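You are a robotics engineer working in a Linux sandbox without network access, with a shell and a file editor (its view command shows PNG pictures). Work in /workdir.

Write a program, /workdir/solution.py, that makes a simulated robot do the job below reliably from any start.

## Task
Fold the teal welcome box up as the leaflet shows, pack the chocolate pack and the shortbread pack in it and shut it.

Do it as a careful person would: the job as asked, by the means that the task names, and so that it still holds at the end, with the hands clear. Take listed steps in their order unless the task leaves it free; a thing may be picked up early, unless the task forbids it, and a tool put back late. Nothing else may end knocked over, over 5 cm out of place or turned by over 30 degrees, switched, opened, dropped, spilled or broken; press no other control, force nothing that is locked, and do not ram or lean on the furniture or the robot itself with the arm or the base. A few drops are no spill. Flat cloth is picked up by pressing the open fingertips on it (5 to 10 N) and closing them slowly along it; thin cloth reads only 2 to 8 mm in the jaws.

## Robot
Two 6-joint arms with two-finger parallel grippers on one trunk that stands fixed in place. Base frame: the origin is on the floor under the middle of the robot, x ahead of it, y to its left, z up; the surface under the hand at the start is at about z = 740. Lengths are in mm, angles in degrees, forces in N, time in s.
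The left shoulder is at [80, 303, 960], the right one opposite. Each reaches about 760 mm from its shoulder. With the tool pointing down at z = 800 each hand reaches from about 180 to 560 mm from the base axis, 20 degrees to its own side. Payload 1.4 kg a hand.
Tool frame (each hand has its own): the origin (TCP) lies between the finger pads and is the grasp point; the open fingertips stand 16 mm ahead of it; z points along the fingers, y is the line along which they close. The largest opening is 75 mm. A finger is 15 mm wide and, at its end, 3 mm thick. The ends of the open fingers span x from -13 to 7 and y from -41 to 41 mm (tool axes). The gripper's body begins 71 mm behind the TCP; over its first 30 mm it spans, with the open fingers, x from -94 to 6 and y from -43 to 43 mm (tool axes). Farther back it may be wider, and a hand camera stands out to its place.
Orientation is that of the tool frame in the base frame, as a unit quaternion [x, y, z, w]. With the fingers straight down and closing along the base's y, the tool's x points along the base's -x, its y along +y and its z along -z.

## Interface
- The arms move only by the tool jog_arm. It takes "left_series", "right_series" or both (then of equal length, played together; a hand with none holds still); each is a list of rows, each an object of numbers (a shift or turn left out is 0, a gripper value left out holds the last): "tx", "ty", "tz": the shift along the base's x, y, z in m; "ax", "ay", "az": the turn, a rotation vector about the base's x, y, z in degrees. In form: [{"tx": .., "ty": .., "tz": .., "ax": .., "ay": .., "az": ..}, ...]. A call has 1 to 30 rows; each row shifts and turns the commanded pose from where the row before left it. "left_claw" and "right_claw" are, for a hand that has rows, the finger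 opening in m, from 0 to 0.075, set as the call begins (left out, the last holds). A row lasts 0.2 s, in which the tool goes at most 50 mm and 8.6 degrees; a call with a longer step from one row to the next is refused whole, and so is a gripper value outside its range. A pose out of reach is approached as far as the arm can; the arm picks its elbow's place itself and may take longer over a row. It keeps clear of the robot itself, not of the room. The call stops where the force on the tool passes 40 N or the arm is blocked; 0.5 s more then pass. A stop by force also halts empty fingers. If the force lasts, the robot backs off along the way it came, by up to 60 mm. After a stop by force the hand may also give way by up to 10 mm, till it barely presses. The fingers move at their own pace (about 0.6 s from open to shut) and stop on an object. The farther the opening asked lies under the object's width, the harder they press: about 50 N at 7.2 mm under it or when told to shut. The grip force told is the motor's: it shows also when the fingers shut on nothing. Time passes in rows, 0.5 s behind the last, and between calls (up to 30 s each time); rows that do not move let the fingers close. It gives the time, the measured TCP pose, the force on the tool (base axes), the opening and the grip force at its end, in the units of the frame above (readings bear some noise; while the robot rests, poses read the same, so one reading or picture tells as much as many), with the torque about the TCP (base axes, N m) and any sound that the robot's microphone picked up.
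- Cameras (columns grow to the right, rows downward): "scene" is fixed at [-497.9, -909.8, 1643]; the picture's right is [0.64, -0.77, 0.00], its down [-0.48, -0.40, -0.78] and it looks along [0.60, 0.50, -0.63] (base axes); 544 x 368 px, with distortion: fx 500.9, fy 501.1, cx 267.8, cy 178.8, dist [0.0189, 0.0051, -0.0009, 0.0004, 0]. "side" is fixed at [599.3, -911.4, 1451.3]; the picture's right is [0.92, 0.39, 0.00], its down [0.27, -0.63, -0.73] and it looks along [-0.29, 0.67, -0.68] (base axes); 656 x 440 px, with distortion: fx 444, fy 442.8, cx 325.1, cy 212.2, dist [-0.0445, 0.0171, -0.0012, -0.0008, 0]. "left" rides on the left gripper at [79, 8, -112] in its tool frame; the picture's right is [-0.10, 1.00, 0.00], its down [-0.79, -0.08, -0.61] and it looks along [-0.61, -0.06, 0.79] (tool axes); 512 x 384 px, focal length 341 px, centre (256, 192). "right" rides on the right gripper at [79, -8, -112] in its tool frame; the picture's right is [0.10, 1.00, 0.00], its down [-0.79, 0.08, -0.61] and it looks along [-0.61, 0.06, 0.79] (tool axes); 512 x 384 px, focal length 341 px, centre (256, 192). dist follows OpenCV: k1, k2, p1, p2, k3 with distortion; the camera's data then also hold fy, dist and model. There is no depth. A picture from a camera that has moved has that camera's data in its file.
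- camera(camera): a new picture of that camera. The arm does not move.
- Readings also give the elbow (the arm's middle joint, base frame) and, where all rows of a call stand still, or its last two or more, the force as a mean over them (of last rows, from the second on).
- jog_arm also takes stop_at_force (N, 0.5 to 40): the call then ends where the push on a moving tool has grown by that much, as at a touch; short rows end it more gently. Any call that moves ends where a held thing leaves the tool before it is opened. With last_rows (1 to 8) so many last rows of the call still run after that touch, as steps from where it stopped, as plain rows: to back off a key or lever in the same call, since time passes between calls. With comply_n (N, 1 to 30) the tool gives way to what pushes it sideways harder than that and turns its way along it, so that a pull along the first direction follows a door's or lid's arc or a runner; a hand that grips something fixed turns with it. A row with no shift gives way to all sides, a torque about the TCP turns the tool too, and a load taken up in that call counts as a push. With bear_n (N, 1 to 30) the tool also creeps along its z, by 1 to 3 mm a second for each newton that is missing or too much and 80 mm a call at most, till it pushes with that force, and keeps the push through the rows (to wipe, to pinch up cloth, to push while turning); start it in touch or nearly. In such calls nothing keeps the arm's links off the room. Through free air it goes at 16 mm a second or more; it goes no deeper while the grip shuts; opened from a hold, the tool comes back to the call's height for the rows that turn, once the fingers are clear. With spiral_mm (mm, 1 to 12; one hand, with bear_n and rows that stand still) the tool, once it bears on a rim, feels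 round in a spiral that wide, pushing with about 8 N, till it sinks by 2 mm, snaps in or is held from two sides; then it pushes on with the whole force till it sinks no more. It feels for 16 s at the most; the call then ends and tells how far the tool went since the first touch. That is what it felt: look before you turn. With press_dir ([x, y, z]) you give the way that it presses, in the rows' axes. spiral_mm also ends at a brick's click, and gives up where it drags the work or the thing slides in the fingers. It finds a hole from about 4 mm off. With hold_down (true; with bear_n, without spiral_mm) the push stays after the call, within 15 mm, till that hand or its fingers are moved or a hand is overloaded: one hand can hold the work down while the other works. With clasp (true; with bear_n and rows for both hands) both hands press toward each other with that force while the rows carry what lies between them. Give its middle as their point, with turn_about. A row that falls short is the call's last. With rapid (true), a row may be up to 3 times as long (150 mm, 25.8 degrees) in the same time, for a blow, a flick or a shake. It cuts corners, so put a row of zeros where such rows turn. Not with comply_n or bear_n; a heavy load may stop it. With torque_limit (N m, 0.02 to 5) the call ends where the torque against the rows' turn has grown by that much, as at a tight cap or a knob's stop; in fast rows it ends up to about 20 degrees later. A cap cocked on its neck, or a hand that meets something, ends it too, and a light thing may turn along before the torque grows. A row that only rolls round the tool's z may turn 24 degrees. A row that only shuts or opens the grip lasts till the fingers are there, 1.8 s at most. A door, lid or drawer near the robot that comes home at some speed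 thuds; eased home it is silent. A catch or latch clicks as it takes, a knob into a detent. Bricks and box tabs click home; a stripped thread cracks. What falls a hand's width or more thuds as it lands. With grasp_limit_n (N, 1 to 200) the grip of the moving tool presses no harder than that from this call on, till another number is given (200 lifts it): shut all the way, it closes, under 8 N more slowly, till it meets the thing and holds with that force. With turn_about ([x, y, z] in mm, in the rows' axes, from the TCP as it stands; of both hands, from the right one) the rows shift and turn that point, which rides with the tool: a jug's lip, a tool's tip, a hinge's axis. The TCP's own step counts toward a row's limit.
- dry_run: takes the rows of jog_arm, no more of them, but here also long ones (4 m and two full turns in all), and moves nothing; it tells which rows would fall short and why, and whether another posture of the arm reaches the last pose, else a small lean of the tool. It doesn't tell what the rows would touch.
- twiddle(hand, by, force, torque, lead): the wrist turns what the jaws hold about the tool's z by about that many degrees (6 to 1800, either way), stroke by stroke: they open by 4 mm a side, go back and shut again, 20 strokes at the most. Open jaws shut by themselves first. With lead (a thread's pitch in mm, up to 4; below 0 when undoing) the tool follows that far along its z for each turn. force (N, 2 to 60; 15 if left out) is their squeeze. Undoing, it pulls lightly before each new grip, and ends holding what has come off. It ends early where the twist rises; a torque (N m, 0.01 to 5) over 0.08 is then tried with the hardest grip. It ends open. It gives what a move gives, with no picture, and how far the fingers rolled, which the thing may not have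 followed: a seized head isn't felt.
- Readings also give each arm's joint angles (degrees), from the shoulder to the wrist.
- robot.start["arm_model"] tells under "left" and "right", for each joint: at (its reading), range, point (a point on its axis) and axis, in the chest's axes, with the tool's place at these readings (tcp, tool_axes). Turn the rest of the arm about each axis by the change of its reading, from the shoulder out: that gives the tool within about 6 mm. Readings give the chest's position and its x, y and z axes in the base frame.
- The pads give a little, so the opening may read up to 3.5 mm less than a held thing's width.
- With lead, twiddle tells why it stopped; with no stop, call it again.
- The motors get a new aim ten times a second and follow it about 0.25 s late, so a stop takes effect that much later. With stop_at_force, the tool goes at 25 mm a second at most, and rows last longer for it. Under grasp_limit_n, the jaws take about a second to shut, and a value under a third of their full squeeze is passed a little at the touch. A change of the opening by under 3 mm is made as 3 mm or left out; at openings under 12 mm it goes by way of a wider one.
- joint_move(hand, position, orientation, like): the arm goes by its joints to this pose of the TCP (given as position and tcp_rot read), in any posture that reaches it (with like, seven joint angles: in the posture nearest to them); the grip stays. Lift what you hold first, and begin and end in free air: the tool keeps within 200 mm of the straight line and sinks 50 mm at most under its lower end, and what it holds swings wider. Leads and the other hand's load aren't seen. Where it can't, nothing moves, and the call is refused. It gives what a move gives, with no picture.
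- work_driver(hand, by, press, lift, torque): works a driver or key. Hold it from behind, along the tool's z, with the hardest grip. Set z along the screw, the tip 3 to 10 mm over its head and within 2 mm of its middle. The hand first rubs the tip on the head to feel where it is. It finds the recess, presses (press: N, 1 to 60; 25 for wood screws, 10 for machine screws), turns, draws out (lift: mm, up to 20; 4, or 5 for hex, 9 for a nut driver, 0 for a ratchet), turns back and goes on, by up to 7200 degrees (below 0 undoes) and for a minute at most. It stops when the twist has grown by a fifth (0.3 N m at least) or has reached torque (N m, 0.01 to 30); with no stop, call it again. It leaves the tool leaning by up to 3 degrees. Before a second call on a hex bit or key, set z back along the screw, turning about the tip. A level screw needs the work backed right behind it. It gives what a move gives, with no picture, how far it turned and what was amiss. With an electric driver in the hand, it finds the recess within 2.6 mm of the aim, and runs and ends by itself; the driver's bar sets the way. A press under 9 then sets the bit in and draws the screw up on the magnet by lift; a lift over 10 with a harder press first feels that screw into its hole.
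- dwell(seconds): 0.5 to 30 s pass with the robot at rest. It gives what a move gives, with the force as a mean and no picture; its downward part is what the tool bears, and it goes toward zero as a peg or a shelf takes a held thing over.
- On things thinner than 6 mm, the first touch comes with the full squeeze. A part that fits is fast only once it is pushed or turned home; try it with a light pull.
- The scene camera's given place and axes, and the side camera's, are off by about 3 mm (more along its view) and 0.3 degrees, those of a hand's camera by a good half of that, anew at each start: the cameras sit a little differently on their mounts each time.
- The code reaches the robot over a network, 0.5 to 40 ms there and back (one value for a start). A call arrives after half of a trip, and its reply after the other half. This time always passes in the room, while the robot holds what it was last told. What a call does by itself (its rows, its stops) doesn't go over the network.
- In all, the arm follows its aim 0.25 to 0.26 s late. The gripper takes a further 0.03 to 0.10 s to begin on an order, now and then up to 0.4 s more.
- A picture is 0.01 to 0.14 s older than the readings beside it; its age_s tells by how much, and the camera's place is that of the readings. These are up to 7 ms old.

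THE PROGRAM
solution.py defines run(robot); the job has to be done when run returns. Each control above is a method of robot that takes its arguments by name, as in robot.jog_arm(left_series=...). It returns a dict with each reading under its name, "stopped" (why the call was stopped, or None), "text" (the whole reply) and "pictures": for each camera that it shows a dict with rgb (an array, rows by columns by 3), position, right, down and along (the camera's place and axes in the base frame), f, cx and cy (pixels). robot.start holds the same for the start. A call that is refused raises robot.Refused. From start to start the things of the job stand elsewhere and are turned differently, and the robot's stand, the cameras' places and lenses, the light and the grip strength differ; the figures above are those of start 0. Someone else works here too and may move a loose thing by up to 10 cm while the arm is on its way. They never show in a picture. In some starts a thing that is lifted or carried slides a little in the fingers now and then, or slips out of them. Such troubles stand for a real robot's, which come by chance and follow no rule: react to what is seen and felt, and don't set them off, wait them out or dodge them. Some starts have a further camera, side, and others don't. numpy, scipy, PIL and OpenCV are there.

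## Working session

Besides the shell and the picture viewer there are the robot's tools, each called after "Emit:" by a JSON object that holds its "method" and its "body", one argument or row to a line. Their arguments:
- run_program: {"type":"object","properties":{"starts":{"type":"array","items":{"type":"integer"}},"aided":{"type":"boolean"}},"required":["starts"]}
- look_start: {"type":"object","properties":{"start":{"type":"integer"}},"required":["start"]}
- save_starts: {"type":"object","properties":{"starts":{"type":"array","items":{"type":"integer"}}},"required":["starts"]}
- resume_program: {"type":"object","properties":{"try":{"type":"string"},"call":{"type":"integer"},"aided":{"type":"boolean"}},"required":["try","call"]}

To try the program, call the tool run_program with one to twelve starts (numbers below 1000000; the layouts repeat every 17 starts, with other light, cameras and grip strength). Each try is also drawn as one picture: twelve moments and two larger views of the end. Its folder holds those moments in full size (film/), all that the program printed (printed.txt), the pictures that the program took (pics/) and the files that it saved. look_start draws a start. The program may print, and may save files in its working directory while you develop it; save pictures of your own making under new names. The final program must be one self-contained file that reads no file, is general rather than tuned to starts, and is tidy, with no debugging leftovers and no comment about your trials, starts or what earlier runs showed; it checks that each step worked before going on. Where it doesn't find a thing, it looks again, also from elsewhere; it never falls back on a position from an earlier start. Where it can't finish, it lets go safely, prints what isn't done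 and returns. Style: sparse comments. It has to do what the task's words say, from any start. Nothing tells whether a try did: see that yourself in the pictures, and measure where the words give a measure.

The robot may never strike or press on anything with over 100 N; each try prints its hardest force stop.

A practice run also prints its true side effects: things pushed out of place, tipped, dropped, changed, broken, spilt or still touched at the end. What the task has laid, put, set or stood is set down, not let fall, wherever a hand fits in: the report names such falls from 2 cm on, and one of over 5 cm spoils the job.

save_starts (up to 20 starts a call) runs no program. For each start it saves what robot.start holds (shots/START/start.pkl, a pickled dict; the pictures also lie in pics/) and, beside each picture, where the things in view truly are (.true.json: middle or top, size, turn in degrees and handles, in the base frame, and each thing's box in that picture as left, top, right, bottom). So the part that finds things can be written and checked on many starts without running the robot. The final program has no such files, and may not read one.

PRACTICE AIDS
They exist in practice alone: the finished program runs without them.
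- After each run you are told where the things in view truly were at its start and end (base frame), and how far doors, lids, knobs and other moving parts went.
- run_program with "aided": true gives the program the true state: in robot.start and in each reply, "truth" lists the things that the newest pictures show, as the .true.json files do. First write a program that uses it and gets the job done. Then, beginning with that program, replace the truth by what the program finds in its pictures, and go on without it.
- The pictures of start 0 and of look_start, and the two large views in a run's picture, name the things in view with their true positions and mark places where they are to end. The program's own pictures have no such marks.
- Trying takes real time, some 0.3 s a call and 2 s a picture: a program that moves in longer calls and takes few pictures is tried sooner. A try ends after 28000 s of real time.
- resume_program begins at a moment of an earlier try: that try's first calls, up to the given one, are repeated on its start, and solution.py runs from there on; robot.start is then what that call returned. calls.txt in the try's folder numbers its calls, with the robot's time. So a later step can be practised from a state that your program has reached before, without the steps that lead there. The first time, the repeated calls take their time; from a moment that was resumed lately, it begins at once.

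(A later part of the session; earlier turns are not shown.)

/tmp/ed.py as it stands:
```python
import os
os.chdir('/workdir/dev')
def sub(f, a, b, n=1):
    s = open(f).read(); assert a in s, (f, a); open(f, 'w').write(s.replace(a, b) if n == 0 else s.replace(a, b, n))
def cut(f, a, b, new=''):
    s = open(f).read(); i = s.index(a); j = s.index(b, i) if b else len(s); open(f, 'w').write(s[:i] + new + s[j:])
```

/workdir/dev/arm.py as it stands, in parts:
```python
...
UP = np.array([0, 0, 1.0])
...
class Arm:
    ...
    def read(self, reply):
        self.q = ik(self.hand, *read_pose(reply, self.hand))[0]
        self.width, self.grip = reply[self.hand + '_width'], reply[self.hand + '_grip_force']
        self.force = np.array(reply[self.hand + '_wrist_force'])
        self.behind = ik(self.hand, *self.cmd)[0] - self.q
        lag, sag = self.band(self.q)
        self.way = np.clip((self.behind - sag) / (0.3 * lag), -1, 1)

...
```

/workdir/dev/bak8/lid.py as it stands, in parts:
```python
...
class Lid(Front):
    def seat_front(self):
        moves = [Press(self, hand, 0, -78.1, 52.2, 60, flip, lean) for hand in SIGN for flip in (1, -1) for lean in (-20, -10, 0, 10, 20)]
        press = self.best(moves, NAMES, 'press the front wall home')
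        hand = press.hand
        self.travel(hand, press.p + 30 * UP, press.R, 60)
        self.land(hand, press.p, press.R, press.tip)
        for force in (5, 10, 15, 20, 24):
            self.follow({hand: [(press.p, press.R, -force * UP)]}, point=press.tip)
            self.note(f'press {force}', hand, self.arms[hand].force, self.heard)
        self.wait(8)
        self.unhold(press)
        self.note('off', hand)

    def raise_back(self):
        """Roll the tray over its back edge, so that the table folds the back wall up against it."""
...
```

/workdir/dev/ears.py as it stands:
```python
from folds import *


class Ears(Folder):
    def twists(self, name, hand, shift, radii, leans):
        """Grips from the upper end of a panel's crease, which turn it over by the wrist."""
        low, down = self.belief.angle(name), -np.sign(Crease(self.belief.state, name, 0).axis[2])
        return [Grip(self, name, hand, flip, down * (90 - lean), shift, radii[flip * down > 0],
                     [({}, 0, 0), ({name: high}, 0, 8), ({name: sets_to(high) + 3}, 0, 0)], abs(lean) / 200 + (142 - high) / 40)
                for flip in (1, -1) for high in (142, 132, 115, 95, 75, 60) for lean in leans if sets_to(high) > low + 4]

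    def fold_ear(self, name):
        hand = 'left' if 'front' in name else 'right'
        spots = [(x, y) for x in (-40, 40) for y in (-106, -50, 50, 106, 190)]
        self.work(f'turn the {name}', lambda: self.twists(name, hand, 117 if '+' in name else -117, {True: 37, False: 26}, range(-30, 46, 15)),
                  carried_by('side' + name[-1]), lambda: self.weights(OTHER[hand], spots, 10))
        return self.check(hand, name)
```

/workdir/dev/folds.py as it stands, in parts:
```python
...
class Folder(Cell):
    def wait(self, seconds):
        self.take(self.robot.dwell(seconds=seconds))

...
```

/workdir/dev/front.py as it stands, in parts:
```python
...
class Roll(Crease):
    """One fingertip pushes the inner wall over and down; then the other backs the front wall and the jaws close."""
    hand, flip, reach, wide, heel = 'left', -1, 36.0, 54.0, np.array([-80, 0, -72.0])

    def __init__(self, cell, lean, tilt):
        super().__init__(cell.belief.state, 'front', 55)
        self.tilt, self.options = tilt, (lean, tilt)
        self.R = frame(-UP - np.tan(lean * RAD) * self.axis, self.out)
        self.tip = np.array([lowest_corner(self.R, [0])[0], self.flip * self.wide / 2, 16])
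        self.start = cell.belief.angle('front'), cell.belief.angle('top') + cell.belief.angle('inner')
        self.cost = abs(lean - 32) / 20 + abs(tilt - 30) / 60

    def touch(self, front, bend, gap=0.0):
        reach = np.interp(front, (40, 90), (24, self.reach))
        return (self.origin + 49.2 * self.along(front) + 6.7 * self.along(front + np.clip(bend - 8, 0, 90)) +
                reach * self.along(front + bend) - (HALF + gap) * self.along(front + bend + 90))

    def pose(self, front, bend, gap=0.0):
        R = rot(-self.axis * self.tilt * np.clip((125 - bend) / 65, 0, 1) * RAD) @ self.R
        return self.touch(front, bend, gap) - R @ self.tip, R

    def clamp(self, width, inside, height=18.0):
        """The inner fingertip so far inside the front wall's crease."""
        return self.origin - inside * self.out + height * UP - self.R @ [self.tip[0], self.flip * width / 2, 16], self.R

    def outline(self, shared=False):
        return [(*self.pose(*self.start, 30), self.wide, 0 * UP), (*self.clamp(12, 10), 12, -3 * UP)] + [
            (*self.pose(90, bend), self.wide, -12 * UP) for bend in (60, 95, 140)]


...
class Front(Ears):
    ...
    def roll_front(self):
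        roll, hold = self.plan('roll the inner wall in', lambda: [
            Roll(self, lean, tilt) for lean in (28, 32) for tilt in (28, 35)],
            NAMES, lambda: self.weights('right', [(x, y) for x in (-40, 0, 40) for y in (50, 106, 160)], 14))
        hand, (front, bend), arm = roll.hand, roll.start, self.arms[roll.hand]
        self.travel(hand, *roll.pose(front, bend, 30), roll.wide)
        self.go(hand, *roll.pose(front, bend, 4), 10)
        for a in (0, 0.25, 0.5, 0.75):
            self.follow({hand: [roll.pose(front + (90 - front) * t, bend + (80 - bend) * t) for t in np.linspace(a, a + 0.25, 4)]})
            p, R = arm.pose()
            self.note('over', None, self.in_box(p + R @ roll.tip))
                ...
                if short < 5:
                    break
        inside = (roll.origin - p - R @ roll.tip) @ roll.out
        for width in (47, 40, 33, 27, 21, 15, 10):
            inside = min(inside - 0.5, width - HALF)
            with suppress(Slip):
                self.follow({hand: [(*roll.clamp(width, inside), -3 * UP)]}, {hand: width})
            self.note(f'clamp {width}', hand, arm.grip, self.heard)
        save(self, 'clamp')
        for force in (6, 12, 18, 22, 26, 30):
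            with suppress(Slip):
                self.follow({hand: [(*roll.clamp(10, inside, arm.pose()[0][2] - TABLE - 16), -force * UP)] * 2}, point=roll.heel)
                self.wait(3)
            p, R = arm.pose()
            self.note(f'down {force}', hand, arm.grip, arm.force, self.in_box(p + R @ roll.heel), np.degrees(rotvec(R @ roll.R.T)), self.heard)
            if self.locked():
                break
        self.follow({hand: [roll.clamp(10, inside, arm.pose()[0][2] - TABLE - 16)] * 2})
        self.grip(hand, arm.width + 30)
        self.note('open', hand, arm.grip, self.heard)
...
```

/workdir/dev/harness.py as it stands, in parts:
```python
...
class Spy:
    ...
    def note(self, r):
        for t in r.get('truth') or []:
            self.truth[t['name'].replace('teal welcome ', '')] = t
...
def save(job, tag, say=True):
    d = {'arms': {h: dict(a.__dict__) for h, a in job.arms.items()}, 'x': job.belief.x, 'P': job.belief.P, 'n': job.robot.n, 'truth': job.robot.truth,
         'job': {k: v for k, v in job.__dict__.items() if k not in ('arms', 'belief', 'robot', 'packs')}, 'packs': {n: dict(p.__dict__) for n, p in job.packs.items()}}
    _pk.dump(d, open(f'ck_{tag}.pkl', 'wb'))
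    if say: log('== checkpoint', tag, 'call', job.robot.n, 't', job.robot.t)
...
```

```bash
cd /workdir/dev; cat job.py plan.py
```

```text
from plan import *


class Cell(Rig):
    """The robot with what it knows of the table."""

    def __init__(self, robot):
        super().__init__(robot)
        self.packs, self.fixtures, self.rim, self.holder = {}, NOTHING, None, None
        self.belief = Belief(self.arms, self.packs)
        self.random = np.random.default_rng(0)

    def spot(self, x, y, z=0.0):
        """A point of the box's frame (z over the table) in the room."""
        place = self.belief.place
        return rz(place[2]) @ [x, y, z] + [place[0], place[1], TABLE]

    def way(self, x, y, z=0.0):
        return rz(self.belief.place[2]) @ [x, y, z]

    def in_box(self, p):
        return (p - self.spot(0, 0)) @ rz(self.belief.place[2])

    def space(self, hand, skip=None, postures=None):
        """The room for a hand. Work on the panels in skip leaves these out, and lets the fingertips brush what they hang on."""
        frames = [panel_frame(self.belief.state, name) for name in NAMES]
        clouds = {name: cloud @ R.T + t for name, cloud, (R, t) in zip(NAMES, PANEL_CLOUDS, frames)}
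        brushed = clouds.pop(PANELS[skip[0]][0], NOTHING) if skip else NOTHING
        things = np.vstack([cloud for name, cloud in clouds.items() if name not in (skip or ())] +
                           [surface(pack.corners(), 6) for pack in self.packs.values()] + [NOTHING])
        other = self.arms[OTHER[hand]]
        return Space(self.arms[hand], other, postures or [(other.q, other.width)],
                     things if skip is None else things[things[:, 2] > TABLE + 8], brushed, self.fixtures)

    def beside(self, move):
        """The room for the other hand during a move."""
        arm = self.arms[move.hand]
        return self.space(OTHER[move.hand], (), [(arm.solve(*pose[:2])[0], pose[2]) for pose in move.outline(True)])

    def choose(self, moves, skip):
        """The moves that fit while the other hand is parked, best first. A move has a hand, an outline of poses and a cost."""
        spaces = {hand: self.space(hand, skip, [(ik(OTHER[hand], *HOME[OTHER[hand]])[0], 75)]) for hand in SIGN}
        for move in moves:
            move.fit = spaces[move.hand].rate(move.outline())
        return sorted((move for move in moves if move.fit > 0), key=lambda move: move.cost - move.fit)

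    def route(self, hand, goal, width, space=None, room=25.0):
        """Joint rows from here to the goal angles that keep clear of everything, or None."""
        arm, space = self.arms[hand], space or self.space(hand)
        start = arm.aim if arm.synced else arm.q
        first_width = max(width, arm.width)
        ends = np.array([space.gaps(start, first_width), space.gaps(goal, width)])

        def raised(q, by):
            p, R = fk(hand, q)
            inward = unit([60 - p[0], 300 * SIGN[hand] - p[1], 0])
            for lean, back in ((0, 0), (10, 0), (20, 0), (20, 40), (30, 80)):
                up, margin = ik(hand, p + by * UP + back * inward, rot(np.cross(UP, inward) * lean * RAD) @ R)
                if margin > 0.05:
                    return up
            return q

        def clear(rows, slack):
            tips = np.array([fk(hand, q)[0] for q in [start] + rows])
            gone = np.cumsum(np.linalg.norm(np.diff(tips, axis=0), axis=1))
            for q, s in zip(rows, gone):
                need = np.minimum(room, (ends + 0.25 * np.maximum([[s - slack], [gone[-1] - s - slack]], 0)).min(0) - 3)
                if (np.array(space.gaps(q, first_width if s < 120 else width)) < need).any():
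                    return False
            return True
        home = ik(hand, *HOME[hand])[0]
        detours = [(0, 0, []), (0, 60, []), (60, 0, []), (60, 60, []), (120, 120, []), (200, 200, []),
                   (60, 60, [home]), (140, 140, [home]), (220, 220, [home])]
        for slack, (first, last, via) in [(0, detour) for detour in detours] + [(70, detour) for detour in detours[3:]]:
            stops = [start] + ([raised(start, first)] if first else []) + via + ([raised(goal, last)] if last else []) + [goal]
            if clear([q for a, b in zip(stops, stops[1:]) for q in joint_line(hand, a, b, 20, 5)], slack):
                return [q for a, b in zip(stops, stops[1:]) for q in joint_line(hand, a, b)]
        return None

    def travel(self, hand, p, R, width=None, room=25.0):
        arm = self.arms[hand]
        if not arm.synced:
            self.sync(arm)
        goal, margin = arm.solve(p, R)
        rows = self.route(hand, goal, arm.width if width is None else width, room=room) if margin > 0.02 else None
        if rows is None:
            raise Trouble(f'the {hand} hand has no free way to {np.round(p)}')
        self.run_rows(hand, rows, width)

    def run_rows(self, hand, rows, width=None):
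        arm = self.arms[hand]
        rows = rows[:-1] + [rows[-1] + 0.3 * (([arm.aim] + rows)[-2] - rows[-1]), rows[-1]]
        moved = rows[-1] - ([arm.aim] * 3 + rows)[-4]
        if self.play({hand: [arm.command(q) for q in rows]}, None if width is None else {hand: width}):
            arm.learn(moved * (moved * arm.push > 0) * (np.abs(arm.push) == 1))

    def picture(self, name):
        return self.robot.camera(camera=name)['pictures'][name]

    def look(self, name, *sweep):
        return self.belief.update(name, self.picture(name), *sweep)[1] > SURE

    def worth(self, hand, q):
        """How much a picture from these joint angles would tell."""
        belief, arm = self.belief, self.arms[hand]
        blank = dict(rgb=np.zeros((384, 512, 3), np.uint8), f=340.6, cx=256, cy=192)
        kept, arm.q = arm.q, q
        view = belief.view(hand, blank)
        A = belief.sensitivity(hand, blank)
        arm.q = kept
        uv, _, J, _ = visible_edges(view, belief.place, belief.angles)
        J = J[view.inside(uv, 100, 15)]
        H = J.T @ J
        noise = np.diag(np.r_[np.full(3, 0.6), np.full(3, 0.12 * RAD), np.zeros(len(H) - 6)] ** 2)
        H = H @ np.linalg.inv(np.eye(len(H)) + noise @ H)
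        return np.linalg.slogdet(np.eye(len(H)) + A @ belief.P @ A.T @ H)[1] * min(1, len(J) / 60)

    def vantage(self, hand, centre, spread, distances, worth, sight=(-0.42, 0, 0.9), tries=24):
        """Take the hand's camera to the best of some places from which it sees a point."""
        arm, space = self.arms[hand], self.space(hand)
        if not arm.synced:
            self.sync(arm)
        unsure = np.sqrt(np.trace(self.belief.P[self.belief.SLOT[hand], self.belief.SLOT[hand]][3:6, 3:6])) > 4 * RAD
        options = []
        for _ in range(800):
            aim = centre + np.r_[self.random.uniform(-spread, spread, 2), 0]
            ahead = bearing(hand, aim)
            R = leaning(ahead + self.random.uniform(-90, 90), self.random.uniform(-10, 40), ahead + 180 + self.random.uniform(-95, 95))
            way = R @ unit(sight)
            p = aim - way * self.random.uniform(*distances) - R @ arm.mount[0]
            q, margin = ik(hand, p, R)
            if margin > 0.15 and way[2] < -0.5 and abs(p[1]) < 540 and min(space.gaps(q, 75)) > (60 if unsure else 35):
                options.append((worth(q, way) - 0.7 * np.abs(q - arm.q).max(), len(options), q))
                if len(options) == tries:
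                    break
        for _, _, q in sorted(options, reverse=True)[:6]:
            rows = self.route(hand, q, 75, space, 45 if unsure else 25)
            if rows:
                self.run_rows(hand, rows, 75)
                return True
        return False

    def survey(self, hand, at=None, spread=110.0, sweep=()):
        """Look at the box from where the hand's camera learns most about it."""
        return (self.vantage(hand, self.spot(0, 30) if at is None else at, spread, (210, 360), lambda q, way: self.worth(hand, q))
                and self.look(hand, *sweep))

    def peer(self, hand, at, distance, sight=(-0.42, 0, 0.9)):
        """A steep view of a point on the table, or None."""
        if self.vantage(hand, np.r_[at[:2], TABLE], 8, (distance, distance + 70), lambda q, way: -20 * way[2], sight):
            return self.belief.view(hand, self.picture(hand))
        return None

    def locate(self, hand):
        for tries in range(6):
            if self.survey(hand):
                return
            self.belief.loosen(5, 2, 2 * tries)
            if tries % 2:
                self.look('scene')
        raise Trouble('the box is not to be seen where it was')

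    def check(self, hand, name, spread=10.0):
        """See where a crease has come to rest."""
        self.belief.expect(name, self.belief.angle(name), spread)
        self.belief.loosen(6, 2)
        k, scores = NAMES.index(name), np.zeros(len(SWEEP))
        for tries in range(5):
            R, t = (part[k] for part in panel_frames(self.belief.place, self.belief.angles))
            seen = self.survey(hand, (R @ OUTLINES[k].mean(0) + t) * [1, 1, 0] + TABLE * UP, 45 + 15 * tries, (name, scores))
            lead = scores.max() - scores[np.abs(SWEEP - SWEEP[scores.argmax()]) > 12].max()
            if seen and lead > 16 - 4 * tries and self.belief.doubt(name) < 2 + tries:
                return self.belief.angle(name)
            self.belief.expect(name, self.belief.angle(name), spread)
            if not seen:
                self.belief.loosen(creases=6)
        raise Trouble(f'the {name} is not to be seen')

    def park(self, hand):
        if np.linalg.norm(self.arms[hand].pose()[0] - HOME[hand][0]) > 40:
            self.travel(hand, *HOME[hand])


def bearing(hand, p):
    return np.degrees(np.arctan2(p[1] - 300 * SIGN[hand], p[0] - 60))


OTHER = {'left': 'right', 'right': 'left'}
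HOME = {h: (np.array([290, 400 * s, 990.0]), leaning(20 * s, 15, 180 + 20 * s)) for h, s in SIGN.items()}
from table import *
from functools import lru_cache
from scipy.spatial import ConvexHull, cKDTree

# ---------------------------------------------------------------- room to move


def surface(corners, step):
    points = [corners]
    for a, b, c in corners[ConvexHull(corners).simplices]:
        n = int(max(np.linalg.norm(b - a), np.linalg.norm(c - a), np.linalg.norm(c - b)) / step) + 1
        i, j = np.indices((n + 1, n + 1)).reshape(2, -1)
        points.append(a + (np.outer(i, b - a) + np.outer(j, c - a))[i + j <= n] / n)
    points = np.vstack(points)
    return points[np.unique(np.round(points / step), axis=0, return_index=True)[1]]


@lru_cache(None)
def hand_cloud(width):
    return np.vstack([surface(piece, 6 if k in (0, 4) else 14) for k, piece in enumerate(hand_pieces(width))])


PANEL_CLOUDS = []
for _k in range(len(NAMES)):
    _cells = np.argwhere(BLANK[::5 * FINE, ::5 * FINE] == _k)[:, ::-1] * 5.0 - [160, 210]
    PANEL_CLOUDS.append(np.vstack([np.c_[_cells, np.zeros(len(_cells))], EDGE_POINT[EDGE_PANEL == _k]]))


def box_cloud(place, angles):
    return np.vstack([c @ R.T + t for c, R, t in zip(PANEL_CLOUDS, *panel_frames(place, angles))])


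def box_distance(points, corners):
    return np.linalg.norm(np.maximum(np.maximum(corners.min(0) - points, points - corners.max(0)), 0), axis=1).min()


MAST = cuboid((-60, -50, 0), (45, 50, 1500))
NOTHING = np.array([[3000, 0, 1000.0]])


class Space:
    """What one hand has to keep clear of."""

    def __init__(self, arm, other, postures, things, brushed, fixtures):
        """postures: the joint angles and openings that the other arm has or will have."""
        self.arm = arm
        poses = [(*real_fk(other.hand, q, other.cal), width) for q, width in postures]
        self.other_hand = cKDTree(np.vstack([hand_cloud(round(width)) @ R.T + p for p, R, width in poses]))
        self.other_arm = cKDTree(np.vstack([arm_spine(other.hand, q) for q, _ in postures]))
        self.things, self.brushed, self.fixtures = cKDTree(things), cKDTree(brushed), cKDTree(fixtures)

    def guarded(self, q, width):
        """Distance of a commanded pose from where the robot's own guard would hold it back."""
        p, R = fk(self.arm.hand, q)
        local = hand_cloud(round(width))
        return min(box_distance(local[local[:, 0] < 8] @ R.T + p, PLATFORM) - 43,
                   box_distance(local[local[:, 0] >= 8] @ R.T + p, PLATFORM) - 29)

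    def rate(self, poses):
        """How well the hand fits into these poses (position, axes, opening, push): 1 is roomy, under 0 it does not."""
        solved = [self.arm.solve(*pose[:2]) for pose in poses]
        marks = [min(margin for _, margin in solved) / RAD - 6]
        if marks[0] < 0 or max(np.abs(a[0] - b[0]).max() for a in solved for b in solved) > 3.3:
            return -1.0
        work = rest = guard = np.inf
        for (p, R, width, push), (q, _) in zip(poses, solved):
            local = hand_cloud(round(width))
            cloud = local @ R.T + p
            upper = cloud[local[:, 2] < -20]
            work = min(work, self.things.query(cloud, distance_upper_bound=20)[0].min(),
                       self.brushed.query(upper, distance_upper_bound=20)[0].min(), upper[:, 2].min() - TABLE)
            rest = min(rest, self.gaps(q, width)[1])
            lead = self.arm.strain(q, push)
            guard = min(guard, self.guarded(q, width), self.guarded(q + lead, width))
            marks.append(min((q + lead - Q_LO).min(), (Q_HI - q - lead).min()) / RAD - 3)
        self.marks = np.array([min(marks) / 16, (work - 4) / 14, (rest - 10) / 25, (guard - 8) / 20])
        return min(self.marks.min(), 1)

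    def gaps(self, q, width):
        """Distances to the work and the table, and to the robot and the furniture."""
        p, R = real_fk(self.arm.hand, q, self.arm.cal)
        cloud, spine = hand_cloud(round(width)) @ R.T + p, arm_spine(self.arm.hand, q)

        def near(tree, points, bound=70):
            return min(tree.query(points, distance_upper_bound=bound)[0].min(), bound)
        work = min(near(self.things, cloud), cloud[:, 2].min() - TABLE)
        rest = min(near(self.other_hand, cloud), near(self.other_arm, cloud, 112) - 42, near(self.other_hand, spine, 112) - 42,
                   near(self.other_arm, spine, 154) - 84, near(self.fixtures, cloud), near(self.fixtures, spine, 112) - 42,
                   box_distance(cloud, PLATFORM) - 12, self.guarded(q, width) + 15, box_distance(cloud, MAST), box_distance(spine, MAST) - 42)
        return work, rest


def joint_line(hand, a, b, step=40.0, turn=7.0):
    reach = np.linalg.norm(jacobian(hand, (a + b) / 2) @ (b - a) * [1, 1, 1, 0, 0, 0])
    n = int(np.ceil(max(reach / step, np.abs(b - a).max() / RAD / turn, 1)))
    return [a + (b - a) * (k + 1) / n for k in range(n)]


def frame(z, y):
    """Tool axes with the fingers along z and closing as nearly along y as can be."""
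    z = unit(z)
    y = unit(y - z * (z @ y))
    return np.c_[np.cross(y, z), y, z]


def heading(degrees):
    return np.array([np.cos(degrees * RAD), np.sin(degrees * RAD), 0])


def leaning(toward, lean, spin):
    """Tool axes: fingers down with the camera on the side spin, then tipped by lean so that they point toward a heading."""
    return rot(np.cross(heading(toward), UP) * lean * RAD) @ rz((spin - 180) * RAD) @ DOWN
```

```bash
cd /workdir/dev; cat harness.py; cat off.py; ls /workdir/runs | tail -8; ls /workdir; cat kin.py | head -60
```

```text
import pickle as _pk, copy as _cp, os as _os
np.set_printoptions(precision=1, suppress=True, linewidth=200)
_LOG = open('log.txt', 'w'); MOCK = bool(_os.environ.get('MOCK'))
def log(*a):
    print(*a, file=_LOG, flush=True)
class Spy:
    def __init__(self, robot, n=0):
        self._r, self.n, self.start, self.Refused = robot, n, robot.start, robot.Refused
        self.truth, self.trace, self.job, self.t, self.loud, self.said = {}, [], None, 0, 0, {}
        self.note(robot.start)
    def note(self, r):
        for t in r.get('truth') or []:
            self.truth[t['name'].replace('teal welcome ', '')] = t
    def __getattr__(self, name):
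        f = getattr(self._r, name)
        def call(**k):
            r = f(**k); self.n += 1; self.note(r); self.t = r.get('time', self.t)
            extra = [l for l in r['text'].split('\n') if l and not l.startswith(('stops so far', 'time', 'left_', 'right_', 'chest', 'right joints', 'left joints', 'taken', 'stops so far'))]
            if extra:
                self.loud = getattr(self, 'loud', 0) + 1 if 'out of reach' in extra[0] else 0
                if self.loud < 4: log('   !', self.n, name, ' | '.join(extra).replace('out of reach, approached as far as the arm can', 'short')[:260])
            self.trace.append((self.n, name, k, {a: b for a, b in r.items() if a != 'pictures'}, {h: (a.cmd, a.push.copy(), a.synced) for h, a in self.job.arms.items()} if self.job else None))
            return r
        return call
    SHORT = {'right side': 'side+', 'left side': 'side-', 'right front ear': 'front ear+', 'left front ear': 'front ear-', 'right back ear': 'back ear+', 'left back ear': 'back ear-', 'front wall': 'front', 'wall top': 'top', 'inner wall': 'inner', 'back wall': 'back', 'lid': 'lid', 'lid flap': 'flap', 'right lid wing': 'wing+', 'left lid wing': 'wing-'}
    def angles(self):
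        return {s: self.truth['box ' + n]['now'] for n, s in self.SHORT.items() if 'box ' + n in self.truth}
    def pack_error(self, name, pack):
        t = self.truth.get(name + ' pack')
        if not t or not pack: return '-'
        return f"err {(pack.centre - t['centre']).round(0)} {(pack.yaw / RAD - t['yaw'] + 90) % 180 - 90:.0f} true {t['centre']} y{t['yaw']:.0f} t{t['tilt']}"
    def tell(self):
        b = self.truth.get('box')
        if not b: return ''
        return f"T {b['centre'][0]:.0f},{b['centre'][1]:.0f} y{b['yaw']:.0f} " + (f"z{b['centre'][2]:.0f} t{b['tilt']} " if b['tilt'] or b['centre'][2] > 743 else '') + self.news()
    def news(self):
        out = {k: v for k, v in self.angles().items() if abs(v - self.said.get(k, 0)) > 1.6}; self.said.update(out)
        return ' '.join(f"{k.replace('ront ','').replace('ack ','')}={v:.0f}" for k, v in out.items())
def save(job, tag, say=True):
    d = {'arms': {h: dict(a.__dict__) for h, a in job.arms.items()}, 'x': job.belief.x, 'P': job.belief.P, 'n': job.robot.n, 'truth': job.robot.truth,
         'job': {k: v for k, v in job.__dict__.items() if k not in ('arms', 'belief', 'robot', 'packs')}, 'packs': {n: dict(p.__dict__) for n, p in job.packs.items()}}
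    _pk.dump(d, open(f'ck_{tag}.pkl', 'wb'))
    if say: log('== checkpoint', tag, 'call', job.robot.n, 't', job.robot.t)
def load(cls, robot, path):
    d = _pk.load(open(path, 'rb')); job = cls.__new__(cls); job.__dict__.update(d['job'])
    job.robot = Spy(robot, d['n']); job.robot.truth = {**d['truth'], **job.robot.truth}; job.robot.job = job; job.arms = {}
    for h, a in d['arms'].items():
        job.arms[h] = Arm.__new__(Arm); job.arms[h].__dict__.update({k: v for k, v in a.items() if not hasattr(Arm, k)})
    job.packs = {}
    for n, p in d.get('packs', {}).items(): job.packs[n] = Pack.__new__(Pack); job.packs[n].__dict__.update(p)
    job.holder = None; job.rim = getattr(job, 'rim', np.array([150, 500.])); job.belief = Belief(job.arms, job.packs); job.belief.x, job.belief.P = d['x'], d['P']
    if MOCK: robot.adopt(job)
    return job
def finish(job):
    _pk.dump(job.robot.trace, open('trace.pkl', 'wb'))

_look = Cell.look
def _logged_look(self, name, *sweep):
    if MOCK: return True
    pic = self.picture(name)
    _pk.dump((name, pic, {h: dict(a.__dict__) for h, a in self.arms.items()}, self.belief.x.copy(), self.belief.P.copy(), dict(self.robot.truth)), open(f'v{self.robot.n:03d}.pkl', 'wb'))
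    v, share = self.belief.update(name, pic, *sweep)
    log('look', self.robot.n, name, round(share, 2), self.belief.place[:2], round(self.belief.place[2] / RAD, 1), 'err', ' '.join(f"{k.replace('ront ','').replace('ack ','')}{self.belief.angle(k) - v:+.0f}" for k, v in self.robot.angles().items() if abs(self.belief.angle(k) - v) > 2.5), '|', self.robot.tell())
    return share > SURE
Cell.look = _logged_look
def snap(self, name):
    if MOCK: return
    pic = self.picture(name)
    _pk.dump((name, pic, {h: dict(a.__dict__) for h, a in self.arms.items()}, self.belief.x.copy(), self.belief.P.copy(), dict(self.robot.truth)), open(f'v{self.robot.n:03d}.pkl', 'wb'))
Cell.snap = snap
# offline access to a checkpoint
import os, runpy, numpy as np
os.environ['MOCK'] = '1'; os.makedirs('/tmp/mock', exist_ok=True); os.chdir('/tmp/mock')
G = runpy.run_path('/workdir/solution.py'); G = G['run'].__globals__; globals().update({k: v for k, v in G.items() if not k.startswith('__')})
class R0:
    start = {}; Refused = Exception
    def adopt(s, j): pass
def ck(path, cls=None): return load(cls or Folder, R0(), '/workdir/runs/' + path)
def marks(J, moves, skip, beside=None, n=6):
    out = []
    for m in moves:
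        other = J.arms[OTHER[m.hand]]
        poses = beside.outline() if beside else [(*HOME[other.hand], 75)]
        S = J.space(m.hand, skip, [(other.solve(*p[:2])[0], p[2]) for p in poses]); S.marks = np.full(4, -9.)
        f = S.rate(m.outline()); out.append((f - m.cost, m.options, round(f, 2), round(m.cost, 2), np.round(S.marks, 2).tolist()))
    for o in sorted(out, key=lambda o: -o[0])[:n]: print(*o[1:])
075_start2
076_start2
077_start11
078_start10
078_start13
078_start7
079_start13
080_start13
dev
pics
runs
shots
solution.py
start0
import numpy as np
import cv2
from scipy.spatial.transform import Rotation as Rot

TABLE = 740.0
SIGN = {'left': 1.0, 'right': -1.0}
Q_LO = np.radians([-148, -88, -88, -88, -88, -118])
Q_HI = np.radians([148, 118, 85, 88, 88, 118])
TOOL0 = np.array([[0, 0, 1], [0, 1, 0], [-1, 0, 0.0]])
DOWN = np.diag([-1.0, 1, -1])


def rx(a):
    c, s = np.cos(a), np.sin(a)
    return np.array([[1, 0, 0], [0, c, -s], [0, s, c]])


def ry(a):
    c, s = np.cos(a), np.sin(a)
    return np.array([[c, 0, s], [0, 1, 0], [-s, 0, c]])


def rz(a):
    c, s = np.cos(a), np.sin(a)
    return np.array([[c, -s, 0], [s, c, 0], [0, 0, 1]])


def rot(v):
    return cv2.Rodrigues(np.asarray(v, float))[0]


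def rotvec(R):
    return Rot.from_matrix(R).as_rotvec()


def unit(v):
    v = np.asarray(v, float)
    return v / np.linalg.norm(v)


def chain(hand, q):
    """Joint origins, joint axes and the tool pose for six joint angles."""
    p0 = np.array([60.0, 300 * SIGN[hand], 960])
    R0 = rz(q[0])
    p1 = p0 + 20 * R0[:, 0]
    R1 = R0 @ ry(q[1])
    p2 = p1 + 264 * R1[:, 2]
    R2 = R1 @ ry(q[2])
    p3 = p2 + R2 @ [245, 0, 60]
    R3 = R2 @ ry(q[3])
    p4 = p3 + 74 * R3[:, 0]
    R4 = R3 @ rz(q[4])
    R5 = R4 @ rx(q[5])
    axes = np.array([R0[:, 2], R0[:, 1], R0[:, 1], R0[:, 1], R3[:, 2], R4[:, 0]])
    return np.array([p0, p1, p2, p3, p4, p4]), axes, p4 + R5 @ [166.3, 0, -44], R5 @ TOOL0


def fk(hand, q):
    return chain(hand, q)[2:]
```

```bash
cd /workdir/dev; ./G 080_start13 170 '^look|checkpoint' | tail -50
```

```text
501 move the box ('left', 1, 0, 0, {'place': array([385. , 0. , 3.5])}) None 1 438,-22 y179 side+=75 side-=77 fear+=82 fear-=77 bear+=83 bear-=83 front=46 top=7 inner=40
505 shut tip [102.3 2.6 25.4] w 2.1 51.1 436,-22 y180 
506 stage 1 tip [146.8 12. 28.9] w 2.1 385,1 y-160 z743 t1 
510 roll the inner wall in (32, 28) ('right', 60, 20, 180) 0.98 384,1 y-160 
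518 over [ 53. -98.6 73.1] 384,1 y-160 fear-=81 front=63 inner=45
519 over [ 53.9 -78.2 76.1] 384,1 y-160 z742 t1 fear+=86 fear-=86 front=78
520 over [ 54.3 -60.3 72.3] 384,1 y-160 fear+=94 fear-=92 front=90 top=9 inner=49
521 over [ 56.7 -50.7 67.7] 384,1 y-160 fear+=97 inner=61
522 roll 92 [ 56.8 -49.4 64.2] f 2.0 short 12 384,1 y-160 top=12 inner=66
523 roll 92 [ 56.4 -49.3 61.1] f 4.4 short 9 384,1 y-160 inner=70
524 roll 92 [ 56.5 -48.7 58.6] f 6.3 short 7 384,1 y-160 side+=78 inner=74
525 roll 92 [ 56.2 -49. 57. ] f 7.6 short 5 384,1 y-160 top=14 inner=76
526 roll 92 [ 56.3 -48.9 56. ] f 8.6 short 4 384,1 y-160 
527 roll 104 [ 56.5 -49.4 54.4] f 9.4 short 8 384,1 y-160 fear+=98 fear-=94 top=16 inner=78
528 roll 104 [ 56.3 -49.7 52.7] f 11.0 short 7 384,1 y-160 side+=80 inner=81
529 roll 104 [ 56.5 -49.9 50.7] f 12.3 short 5 384,1 y-160 inner=84
530 roll 116 [ 58.4 -51.5 46.6] f 13.2 short 5 384,1 y-160 side+=82 fear+=95 fear-=91 top=13 inner=96
531 roll 116 [ 58.8 -52.9 43.4] f 14.2 short 1 384,1 y-160 fear+=93 top=16 inner=100
532 roll 128 [ 59.2 -55.8 40.8] f 14.5 short 2 384,1 y-160 fear+=90 fear-=89 top=19 inner=105
533 roll 140 [ 58.1 -59.5 37.7] f 15.0 short 2 384,1 y-160 top=21 inner=108
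534 clamp 47 tip [ 63.1 -77.2 38.2] w 47.6 0.2 384,3 y-160 top=24
535 clamp 40 tip [ 63.5 -71.3 37.7] w 39.6 0.4 384,3 y-160 
536 clamp 33 tip [ 63.5 -67. 37.6] w 32.6 0.0 384,3 y-160 fear+=91 fear-=91 top=21
537 clamp 27 tip [ 63.7 -67.2 37.4] w 28.2 8.5 384,3 y-160 side+=84 inner=112
538 clamp 21 tip [ 64.3 -69.1 37.3] w 23.5 16.0 384,3 y-160 top=24 inner=116
539 clamp 15 tip [ 62.9 -72.8 36.7] w 19.0 28.0 384,3 y-160 fear+=90 fear-=90 top=29 inner=119
540 clamp 10 tip [ 63.4 -75. 36.4] w 13.3 19.7 384,3 y-160 side+=87 top=36 inner=125
542 down 6 tip [ 64.3 -76.2 37.6] w 12.5 16.4 [-0.1 1. 5.6] [-49.9 -76.7 70.8] [-0.8 -0.8 -0. ] 384,3 y-160 top=38
544 down 12 tip [ 64.1 -76.1 36.9] w 12.3 15.7 [ 0.9 0.4 10.2] [-50.1 -76.7 70.3] [-0.8 -0.9 -0. ] 383,3 y-160 
546 down 18 tip [ 63.4 -75.9 35.7] w 12.2 15.3 [-1.6 0.5 18.2] [-50.7 -76.5 69.1] [-0.8 -0.9 0. ] 383,3 y-160 
548 down 22 tip [ 63.5 -75.7 35.2] w 12.1 14.5 [ 1. 0.2 23. ] [-50.7 -75.9 68.7] [-0.9 -1. -0.2] 383,3 y-160 top=41
550 down 26 tip [ 64.2 -77.6 33.7] w 11.8 12.3 [-0.1 0.2 27.5] [-50. -77.7 67. ] [-0.8 -0.9 -0.2] 383,3 y-160 top=43
552 down 30 tip [ 65.5 -78.7 30.4] w 11.4 10.9 [ 2.5 -0.4 31. ] [-48.8 -77.8 63.3] [-0.7 -0.6 -0.7] 383,3 y-160 top=47 inner=122
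554 open tip [ 65.3 -78.3 39.2] w 41.2 0.0 383,3 y-160 side+=85 top=37 inner=104
556 off tip [ 60.4 -77.5 129.2] w 41.3 383,3 y-160 side+=75 fear+=82 fear-=81 front=52 top=25 inner=74
 seen front 45 true 52 in 8
cpu 7 calls 564 time 1059.3
```

```bash
cd /workdir/dev; ./G 078_start13 170 '^look|checkpoint|bear|nip' | awk '$1>=440 || $1=="seen" || $1=="!"' | sed -n '1,200p' | awk 'f||/bend the top/{f=1;print}' | head -90; echo; ./G 079_start13 170 '^look|checkpoint' | tail -24
```

```text
534 roll 116 [ -1.3 -53.5 50. ] f 18.0 short 7 397,-19 y-180 inner=86
535 roll 116 [ -1. -54.2 48.8] f 18.0 short 6 397,-19 y-180 side-=82 fear+=98 inner=90
536 roll 116 [ -0.7 -61.4 34.3] f 18.0 short -10 397,-19 y-180 side+=85 side-=85 fear+=90 fear-=90 front=89 top=28 inner=115
537 roll 128 [ 0.2 -61.8 28.3] f 15.9 short -11 397,-19 y-180 top=33
538 roll 140 [ -0.6 -63. 22.2] f 13.7 short -11 397,-19 y-180 top=40 inner=116
539 clamp 47 tip [ 3.9 -78.8 13.1] w 47.6 0.8 397,-16 y-180 side+=87 side-=87 top=35
540 clamp 40 tip [ 4.6 -72.8 15.6] w 39.6 0.7 397,-16 y-180 top=33 inner=114
541 clamp 33 tip [ 5.2 -68.2 16.4] w 32.9 1.3 397,-16 y-180 
542 clamp 27 tip [ 5.2 -70.1 15.9] w 27.3 1.4 397,-16 y-180 top=31 inner=122
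543 clamp 21 tip [ 5.6 -71.2 16.6] w 21.4 2.5 397,-16 y-180 top=39
 ! 544 jog_arm stopped in row 2 (left hand): the held thing left the tool
544 clamp 15 tip [ 4.6 -74.2 16.9] w 15.9 5.4 397,-16 y-180 top=45
546 clamp 10 tip [ 4.7 -75.7 16.7] w 11.7 11.1 398,-16 y-180 top=52
547 waited tip [ 4.4 -76.1 17. ] w 10.7 6.4 398,-16 y-180 top=56
548 squeeze tip [ 4.2 -76.6 17.1] w 8.8 17.4 398,-16 y-180 top=58
550 down 8 tip [ 3.5 -76.4 16. ] w 8.8 17.0 [-3.2 3.1 10.2] 398,-16 y-180 inner=120
552 down 14 tip [ 3.6 -76.9 15. ] w 8.8 16.9 [-0.7 0.5 17.1] 398,-16 y-180 top=60
554 down 20 tip [ 3.7 -77.2 13.7] w 8.8 17.5 [ 0.2 -1. 23.1] 398,-16 y-180 
556 down 26 tip [ 4.6 -77.1 3.3] w 8.8 17.6 [ 1.5 -0.3 25.2] 398,-16 y-180 inner=118
558 down 30 tip [ 7.5 -79.2 -4.2] w 9.0 18.1 [-2.1 2.2 31.1] 398,-16 y-180 
560 open tip [ 1.9 -92.7 4.3] w 38.5 0.1 398,-16 y-180 
563 off tip [ 10.4 -69.6 129.9] w 38.4 396,-13 y-180 side+=76 fear+=82 fear-=82 front=53 top=34 inner=71
END the front is not to be seen
cpu 6 calls 573 time 1070.7
```

```bash
cd /workdir/dev; ./G 078_start7 170 '^look|checkpoint|bear|nip' | awk 'f||/bend the top/{f=1;print}' | head -75
```

```text
423 bend the top ('left', -1, 25, 0, 48, 10) None 0.71 393,-23 y-179 
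442 roll 16 in -9.9 -2.6 out 50.7 14.1 w 59.8 g 7.3 F 20 393,-20 y-179 top=12 inner=11
443 roll 20 in -10.2 -2.9 out 48.7 17.7 w 59.4 g 5.8 F 20 393,-20 y-179 top=14 inner=13
444 roll 24 in -10.4 -3.1 out 46.5 21.5 w 58.9 g 3.7 F 20 393,-20 y-179 top=18
445 roll 28 in -10.8 -3.4 out 44.1 24.8 w 58.7 g 1.7 F 20 393,-20 y-179 top=22
446 closed in -8.9 -3.3 out 44.0 24.4 w 56.7 g 6.3 F 19 393,-20 y-179 
447 roll 32 in -8.6 -3.9 out 42.2 27.1 w 56.4 g 4.8 F 21 393,-20 y-179 top=26
448 roll 36 in -8.8 -4.0 out 39.2 30.4 w 56.0 g 2.6 F 21 393,-20 y-179 top=31
449 closed in -7.2 -3.7 out 36.2 27.7 w 50.5 g 0.0 F 19 393,-23 y-179 top=9 inner=-1
450 held in -7.3 -3.7 out 36.0 27.8 w 50.5 g 0.1 F 21 393,-23 y-179 
 seen top 9 true 9 in 2
456 bend the top ('left', -1, 25, 0, 48, 10) None 0.7 393,-23 y-179 
476 roll 16 in -11.5 -2.7 out 47.8 14.2 w 58.7 g 6.1 F 21 393,-23 y-179 top=23 inner=8
477 roll 20 in -11.7 -3.2 out 45.9 17.5 w 58.2 g 3.6 F 22 393,-23 y-179 top=26 inner=10
478 roll 24 in -12.5 -3.0 out 43.0 21.5 w 57.7 g 1.0 F 21 393,-23 y-179 top=29 inner=12
479 closed in -10.4 -2.9 out 43.3 21.4 w 55.9 g 6.7 F 20 393,-23 y-179 
480 roll 28 in -10.5 -3.1 out 41.0 24.4 w 55.4 g 3.5 F 21 393,-23 y-179 top=32
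481 roll 32 in -10.9 -3.5 out 38.4 27.1 w 55.0 g 1.5 F 21 393,-23 y-179 top=36
482 closed in -8.7 -3.2 out 38.6 26.9 w 53.1 g 5.7 F 20 393,-23 y-179 
483 roll 36 in -8.4 -4.1 out 36.8 28.7 w 52.8 g 4.6 F 21 393,-23 y-179 top=40
484 roll 40 in -5.2 -4.1 out 35.2 30.4 w 50.1 g 0.0 F 23 393,-25 y-179 
485 closed in -5.6 -4.0 out 32.0 28.0 w 46.3 g 0.0 F 20 393,-25 y-179 top=16 inner=-1
486 held in -5.6 -4.0 out 32.0 28.0 w 46.3 g 0.1 F 19 393,-25 y-179 
 seen top 15 true 16 in 2
492 bend the top ('left', -1, 25, 0, 48, 10) None 0.71 393,-25 y-179 
513 roll 16 in -5.0 -2.7 out 47.7 12.0 w 51.7 g 6.7 F 20 393,-23 y-179 top=30 inner=6
514 roll 20 in -5.2 -3.0 out 45.9 15.1 w 51.2 g 4.4 F 21 393,-23 y-179 top=33
515 roll 24 in -5.8 -3.0 out 43.9 18.5 w 51.1 g 3.6 F 21 393,-23 y-179 top=36 inner=9
516 roll 28 in -5.8 -3.2 out 42.2 21.1 w 50.8 g 2.4 F 19 393,-23 y-179 top=38
517 closed in -3.8 -2.4 out 41.3 20.8 w 47.7 g 5.2 F 19 393,-25 y-179 
518 roll 32 in -4.0 -3.0 out 39.4 23.4 w 47.7 g 5.0 F 20 393,-25 y-179 inner=14
519 roll 36 in -4.1 -3.5 out 37.4 25.5 w 47.6 g 4.3 F 21 393,-25 y-179 top=41
520 roll 40 in -4.1 -4.0 out 35.1 28.1 w 47.6 g 4.5 F 21 393,-25 y-179 top=44 inner=17
521 roll 44 in -4.2 -4.4 out 32.9 30.1 w 47.6 g 4.4 F 21 393,-25 y-179 top=47
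522 roll 48 in -4.4 -4.7 out 30.1 32.3 w 47.5 g 3.5 F 21 393,-25 y-179 top=50 inner=19
523 held in -4.5 -4.6 out 29.8 32.5 w 47.5 g 4.0 F 21 393,-25 y-179 
 seen top 32 true 26 in 2
529 raise the front ('left', -1, 45, 0, {'top': 77}) ('right', 60, 40, 180) 0.47 390,-20 y-178 
538 shut tip [ -5.2 -145.4 39.4] w 2.1 55.1 391,-20 y-179 front=10 top=41 inner=14
539 stage 1 tip [ -5.2 -139.1 42.4] w 2.1 391,-20 y-179 top=49 inner=18
540 stage 2 tip [ -3.6 -76.7 84. ] w 2.1 391,-20 y-179 side-=78 fear+=88 fear-=88 front=86 top=16 inner=1
542 stage 3 tip [ -4. -101.6 77.7] w 2.0 391,-19 y-179 fear+=84 fear-=81 front=60 top=32 inner=10
545 stage 4 tip [ -7.1 -93.4 55.5] w 2.0 394,-13 y-180 fear+=87 front=46 top=83 inner=20
547 stage 5 tip [ -3.1 -112.7 72.8] w 2.0 390,-14 y-179 fear+=84 fear-=78 front=50 top=46 inner=8
 seen front 49 true 48 in 2
551 roll the inner wall in ('left', -1, 0, 28) ('right', 60, 20, 180) 1 390,-15 y-179 
558 over [ 0.4 -95.3 76.7] 390,-15 y-179 fear-=80 front=58 top=50
559 over [ -0.8 -77. 75.4] 390,-15 y-179 fear-=84 front=69 top=54
560 over [ -0.7 -60.2 71. ] 390,-15 y-179 fear+=94 fear-=90 front=80 top=56
561 over [ -0.7 -44.5 63. ] 390,-15 y-179 side+=77 side-=80 fear+=112 fear-=108 front=93 inner=11
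562 roll 92 [ -0.9 -43.8 58.1] f 2.0 short 6 390,-15 y-179 side+=80 fear+=114 fear-=109 top=60 inner=16
563 roll 92 [ -1.2 -43.7 56.9] f 3.2 short 5 390,-15 y-179 side-=82 top=62
564 roll 92 [ -1.5 -43.7 56.2] f 4.3 short 4 390,-15 y-179 
565 roll 104 [ -1.7 -43.7 53.7] f 5.1 short 9 390,-15 y-179 side+=82 fear+=116 top=64 inner=18
566 roll 104 [ -1.9 -44.2 52.4] f 6.9 short 8 390,-15 y-179 side-=84 top=66
567 roll 104 [ -2.3 -44.7 45.7] f 8.4 short 1 390,-15 y-179 side+=90 side-=88 fear-=107 front=91 top=76
568 roll 116 [ -2.6 -46.6 44.5] f 8.6 short 5 390,-15 y-179 inner=21
569 roll 116 [ -3.1 -47.5 42.8] f 9.7 short 3 390,-15 y-179 side+=92 fear-=94 top=79
570 roll 128 [ -1.7 -47.7 42.4] f 10.3 short 9 390,-15 y-179 fear-=92
571 roll 128 [ -1.7 -48.2 42.2] f 12.1 short 8 390,-15 y-179 
572 roll 128 [ -1.7 -49. 42. ] f 13.7 short 8 390,-15 y-179 fear+=114
573 roll 128 [ -2.1 -49.7 41.4] f 15.2 short 7 390,-15 y-179 
574 roll 128 [ -1.1 -50.7 40.5] f 16.5 short 5 390,-15 y-179 inner=23
575 roll 128 [ -0.5 -52. 39.5] f 17.6 short 4 390,-15 y-179 fear+=112
576 roll 140 [ -1.2 -54.2 38.6] f 18.0 short 6 390,-15 y-179 fear-=90 front=89 inner=26
577 roll 140 [ -1. -54.6 38.2] f 18.0 short 6 390,-15 y-179 fear+=110 top=77 inner=29
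578 roll 140 [ -1. -55.4 37.4] f 18.0 short 5 390,-15 y-179 top=74 inner=34
579 clamp 47 tip [ 2.1 -75.5 39.5] w 47.3 0.0 390,-12 y-179 fear+=107 inner=37
580 clamp 40 tip [ 3. -70.5 39.4] w 40.2 0.0 390,-12 y-179 
581 clamp 33 tip [ 3.1 -69.3 39.2] w 35.4 11.9 390,-12 y-179 top=72 inner=41
582 clamp 27 tip [ 4.3 -72.9 26. ] w 25.3 3.1 390,-12 y-179 fear+=92 top=96 inner=48
 ! 583 jog_arm stopped in row 2 (left hand): the held thing left the tool
583 clamp 21 tip [ 4.2 -75.2 23.7] w 20.2 4.2 390,-12 y-179 top=98 inner=58
585 clamp 15 tip [ 4.2 -76.6 22.9] w 18.1 25.3 390,-12 y-179 side+=90 fear+=90 top=94 inner=66
586 clamp 10 tip [ 3.5 -78.7 23.1] w 14.8 33.5 390,-12 y-179 top=79 inner=88
```

```bash
cd /workdir/dev; grep -n "def start_front" -A32 bak9/front.py; grep -n "tilt" bak9/box.py bak9/main.py bak9/folds.py | head; ls /workdir/runs | tr '\n' ' '
```

```text
53:    def start_front(self):
54-        """Tip the blank by a side, so that a finger gets under the inner wall, and give that its first bend."""
55-        hand = self.work('bend the inner wall', lambda: [
56-            Scoop(self, 'top', self.bend(), 'left', flip, lean, shift,
57-                  [({'top': low, 'roll': 12}, 0, 0), ({'top': 80}, 0, 8), ({'top': sets_to(80) + 3}, 0, 0)], abs(lean) / 200 + low / 60 - shift / 200)
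58-            for flip in (1, -1) for low in (45, 55, 65) for lean in range(-45, 46, 15) for shift in (0, 25)],
59-            FRONT, lambda: self.props('right', ['side+'], 0, roll=12))
60-        return self.check(hand, 'top')
61-
62-    def raise_front(self):
63-        """Carry the front wall up by the inner wall's edge, and then bend it well over at its top."""
64-        hand = self.work('raise the front', lambda: [
65-            Scoop(self, 'top', self.bend(), 'left', flip, lean, 0,
66-                  [({'top': low, 'inner': 0}, 0, 0), ({'top': 77}, 0, 0), ({'front': 90, 'top': 12}, 3, 7), ({'front': 50, 'top': 52}, 0, 0),
67-                   ({'front': 26, 'top': high}, -2, 8), ({'front': 40, 'top': 62, 'inner': 5}, 0, 0)], abs(lean) / 200 + (low - high) / 60, 4)
68-            for flip in (1, -1) for low in (65, 72) for high in (109, 116, 122) for lean in range(-45, 46, 15)],
69-            FRONT, lambda: self.weights('right', [(x, y) for x in (-30, 0, 30) for y in (-25, 0, 20)], 16))
70-        return self.check(hand, 'front')
71-
72-    def seat_front(self):
73-        """Press the rolled wall down till its tabs click into their slots."""
74-        press, _ = self.plan('press the front wall home', lambda: [
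75-            Press(self, hand, flip, lean) for hand in SIGN for flip in (1, -1) for lean in (-20, -10, 0, 10, 20)], NAMES)
76-        hand = press.hand
77-        self.travel(hand, press.p + 30 * UP, press.R, press.width)
78-        self.land(hand, press.p, press.R, press.tip)
79-        for force in (5, 10, 15, 20, 24):
80-            self.follow({hand: [(press.p, press.R, -force * UP)]}, point=press.tip)
81-            self.note(f'press {force}', hand, self.arms[hand].force, self.heard)
82-            if self.locked() and force > 12:
83-                break
84-        self.wait(4)
85-        self.unhold(press)
bak9/main.py:107:        self.belief.tilt = np.zeros(2)
bak9/folds.py:112:        tilt = (angle - roll) * RAD
bak9/folds.py:113:        if tilt < np.pi / 2:
bak9/folds.py:114:            return roll, self.back * np.cos(roll * RAD) + self.length * np.cos(tilt) - 3
bak9/folds.py:115:        return roll, (self.back * np.sin(angle * RAD) + HALF * (1 + np.cos(angle * RAD))) / np.sin(tilt) - 3
bak9/folds.py:163:    def __init__(self, cell, name, tilt, force, hand, flip, lean, shift):
bak9/folds.py:164:        super().__init__(cell, name, hand, flip, lean, shift, 24, [({}, 0, 0), (tilt, 0, 0), ({'pitch': 0, 'roll': 0}, 0, 0)],
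bak9/folds.py:216:    def props(self, hand, names, force, **tilt):
bak9/folds.py:218:            [Prop(self, name, tilt, force, hand, flip, lean, shift) for flip in (1, -1) for lean in range(-45, 46, 15) for shift in (-30, 0, 30)],
bak9/folds.py:350:            self.belief.tilt = hold.states[1][-2:]
002_start3 003_start10 004_start10 005_start10 006_start10 007_start10 008_start10 009_start10 010_start10 011_start10 012_start10 013_start10 014_start10 015_start10 016_start10 017_start10 018_start10 019_start10 020_start10 021_start10 022_start10 023_start10 024_start10 025_start10 026_start10 027_start10 028_start10 029_start10 030_start10 031_start10 032_start10 033_start10 034_start10 035_start10 036_start10 037_start10 038_start10 039_start10 040_start10 041_start10 042_start10 043_start10 044_start10 045_start10 046_start10 047_start10 048_start10 049_start10 050_start10 051_start10 052_start10 053_start10 054_start10 055_start10 056_start10 057_start10 058_start10 059_start10 060_start10 061_start10 062_start10 063_start10 064_start10 065_start10 066_start10 067_start10 068_start0 068_start12 068_start4 069_start11 069_start13 069_start2 069_start4 069_start7 069_start8 070_start4 071_start4 072_start4 073_start4 074_start4 075_start2 076_start2 077_start11 078_start10 078_start13 078_start7 079_start13 080_start13 
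```

```bash
cd /workdir/dev; python3 - <<'E'
exec(open('/tmp/ed.py').read())
sub('front.py', "np.array([-80, 0, -72.0])", "np.array([-94, 0, -60.0])")
sub('front.py', "abs(lean - 32) / 20", "abs(lean - 21) / 20")
sub('front.py', "for lean in (28, 32) for tilt", "for lean in (21,) for tilt")
sub('front.py', "        save(self, 'clamp')\n", "        self.wait(8)\n        self.note('waited', hand, arm.grip)\n        self.inside = inside; self.rollm = (roll.options, roll.start)\n        save(self, 'clamp')\n")
sub('front.py', "-force * UP)] * 2}, point=roll.heel)", "-force * (UP + 0.2 * roll.out))] * 2}, point=roll.heel)")
E
./X 078_start13/ck_501.pkl "J.bring(385,0,200); J.roll_front()"
```

```text
(no output)
```

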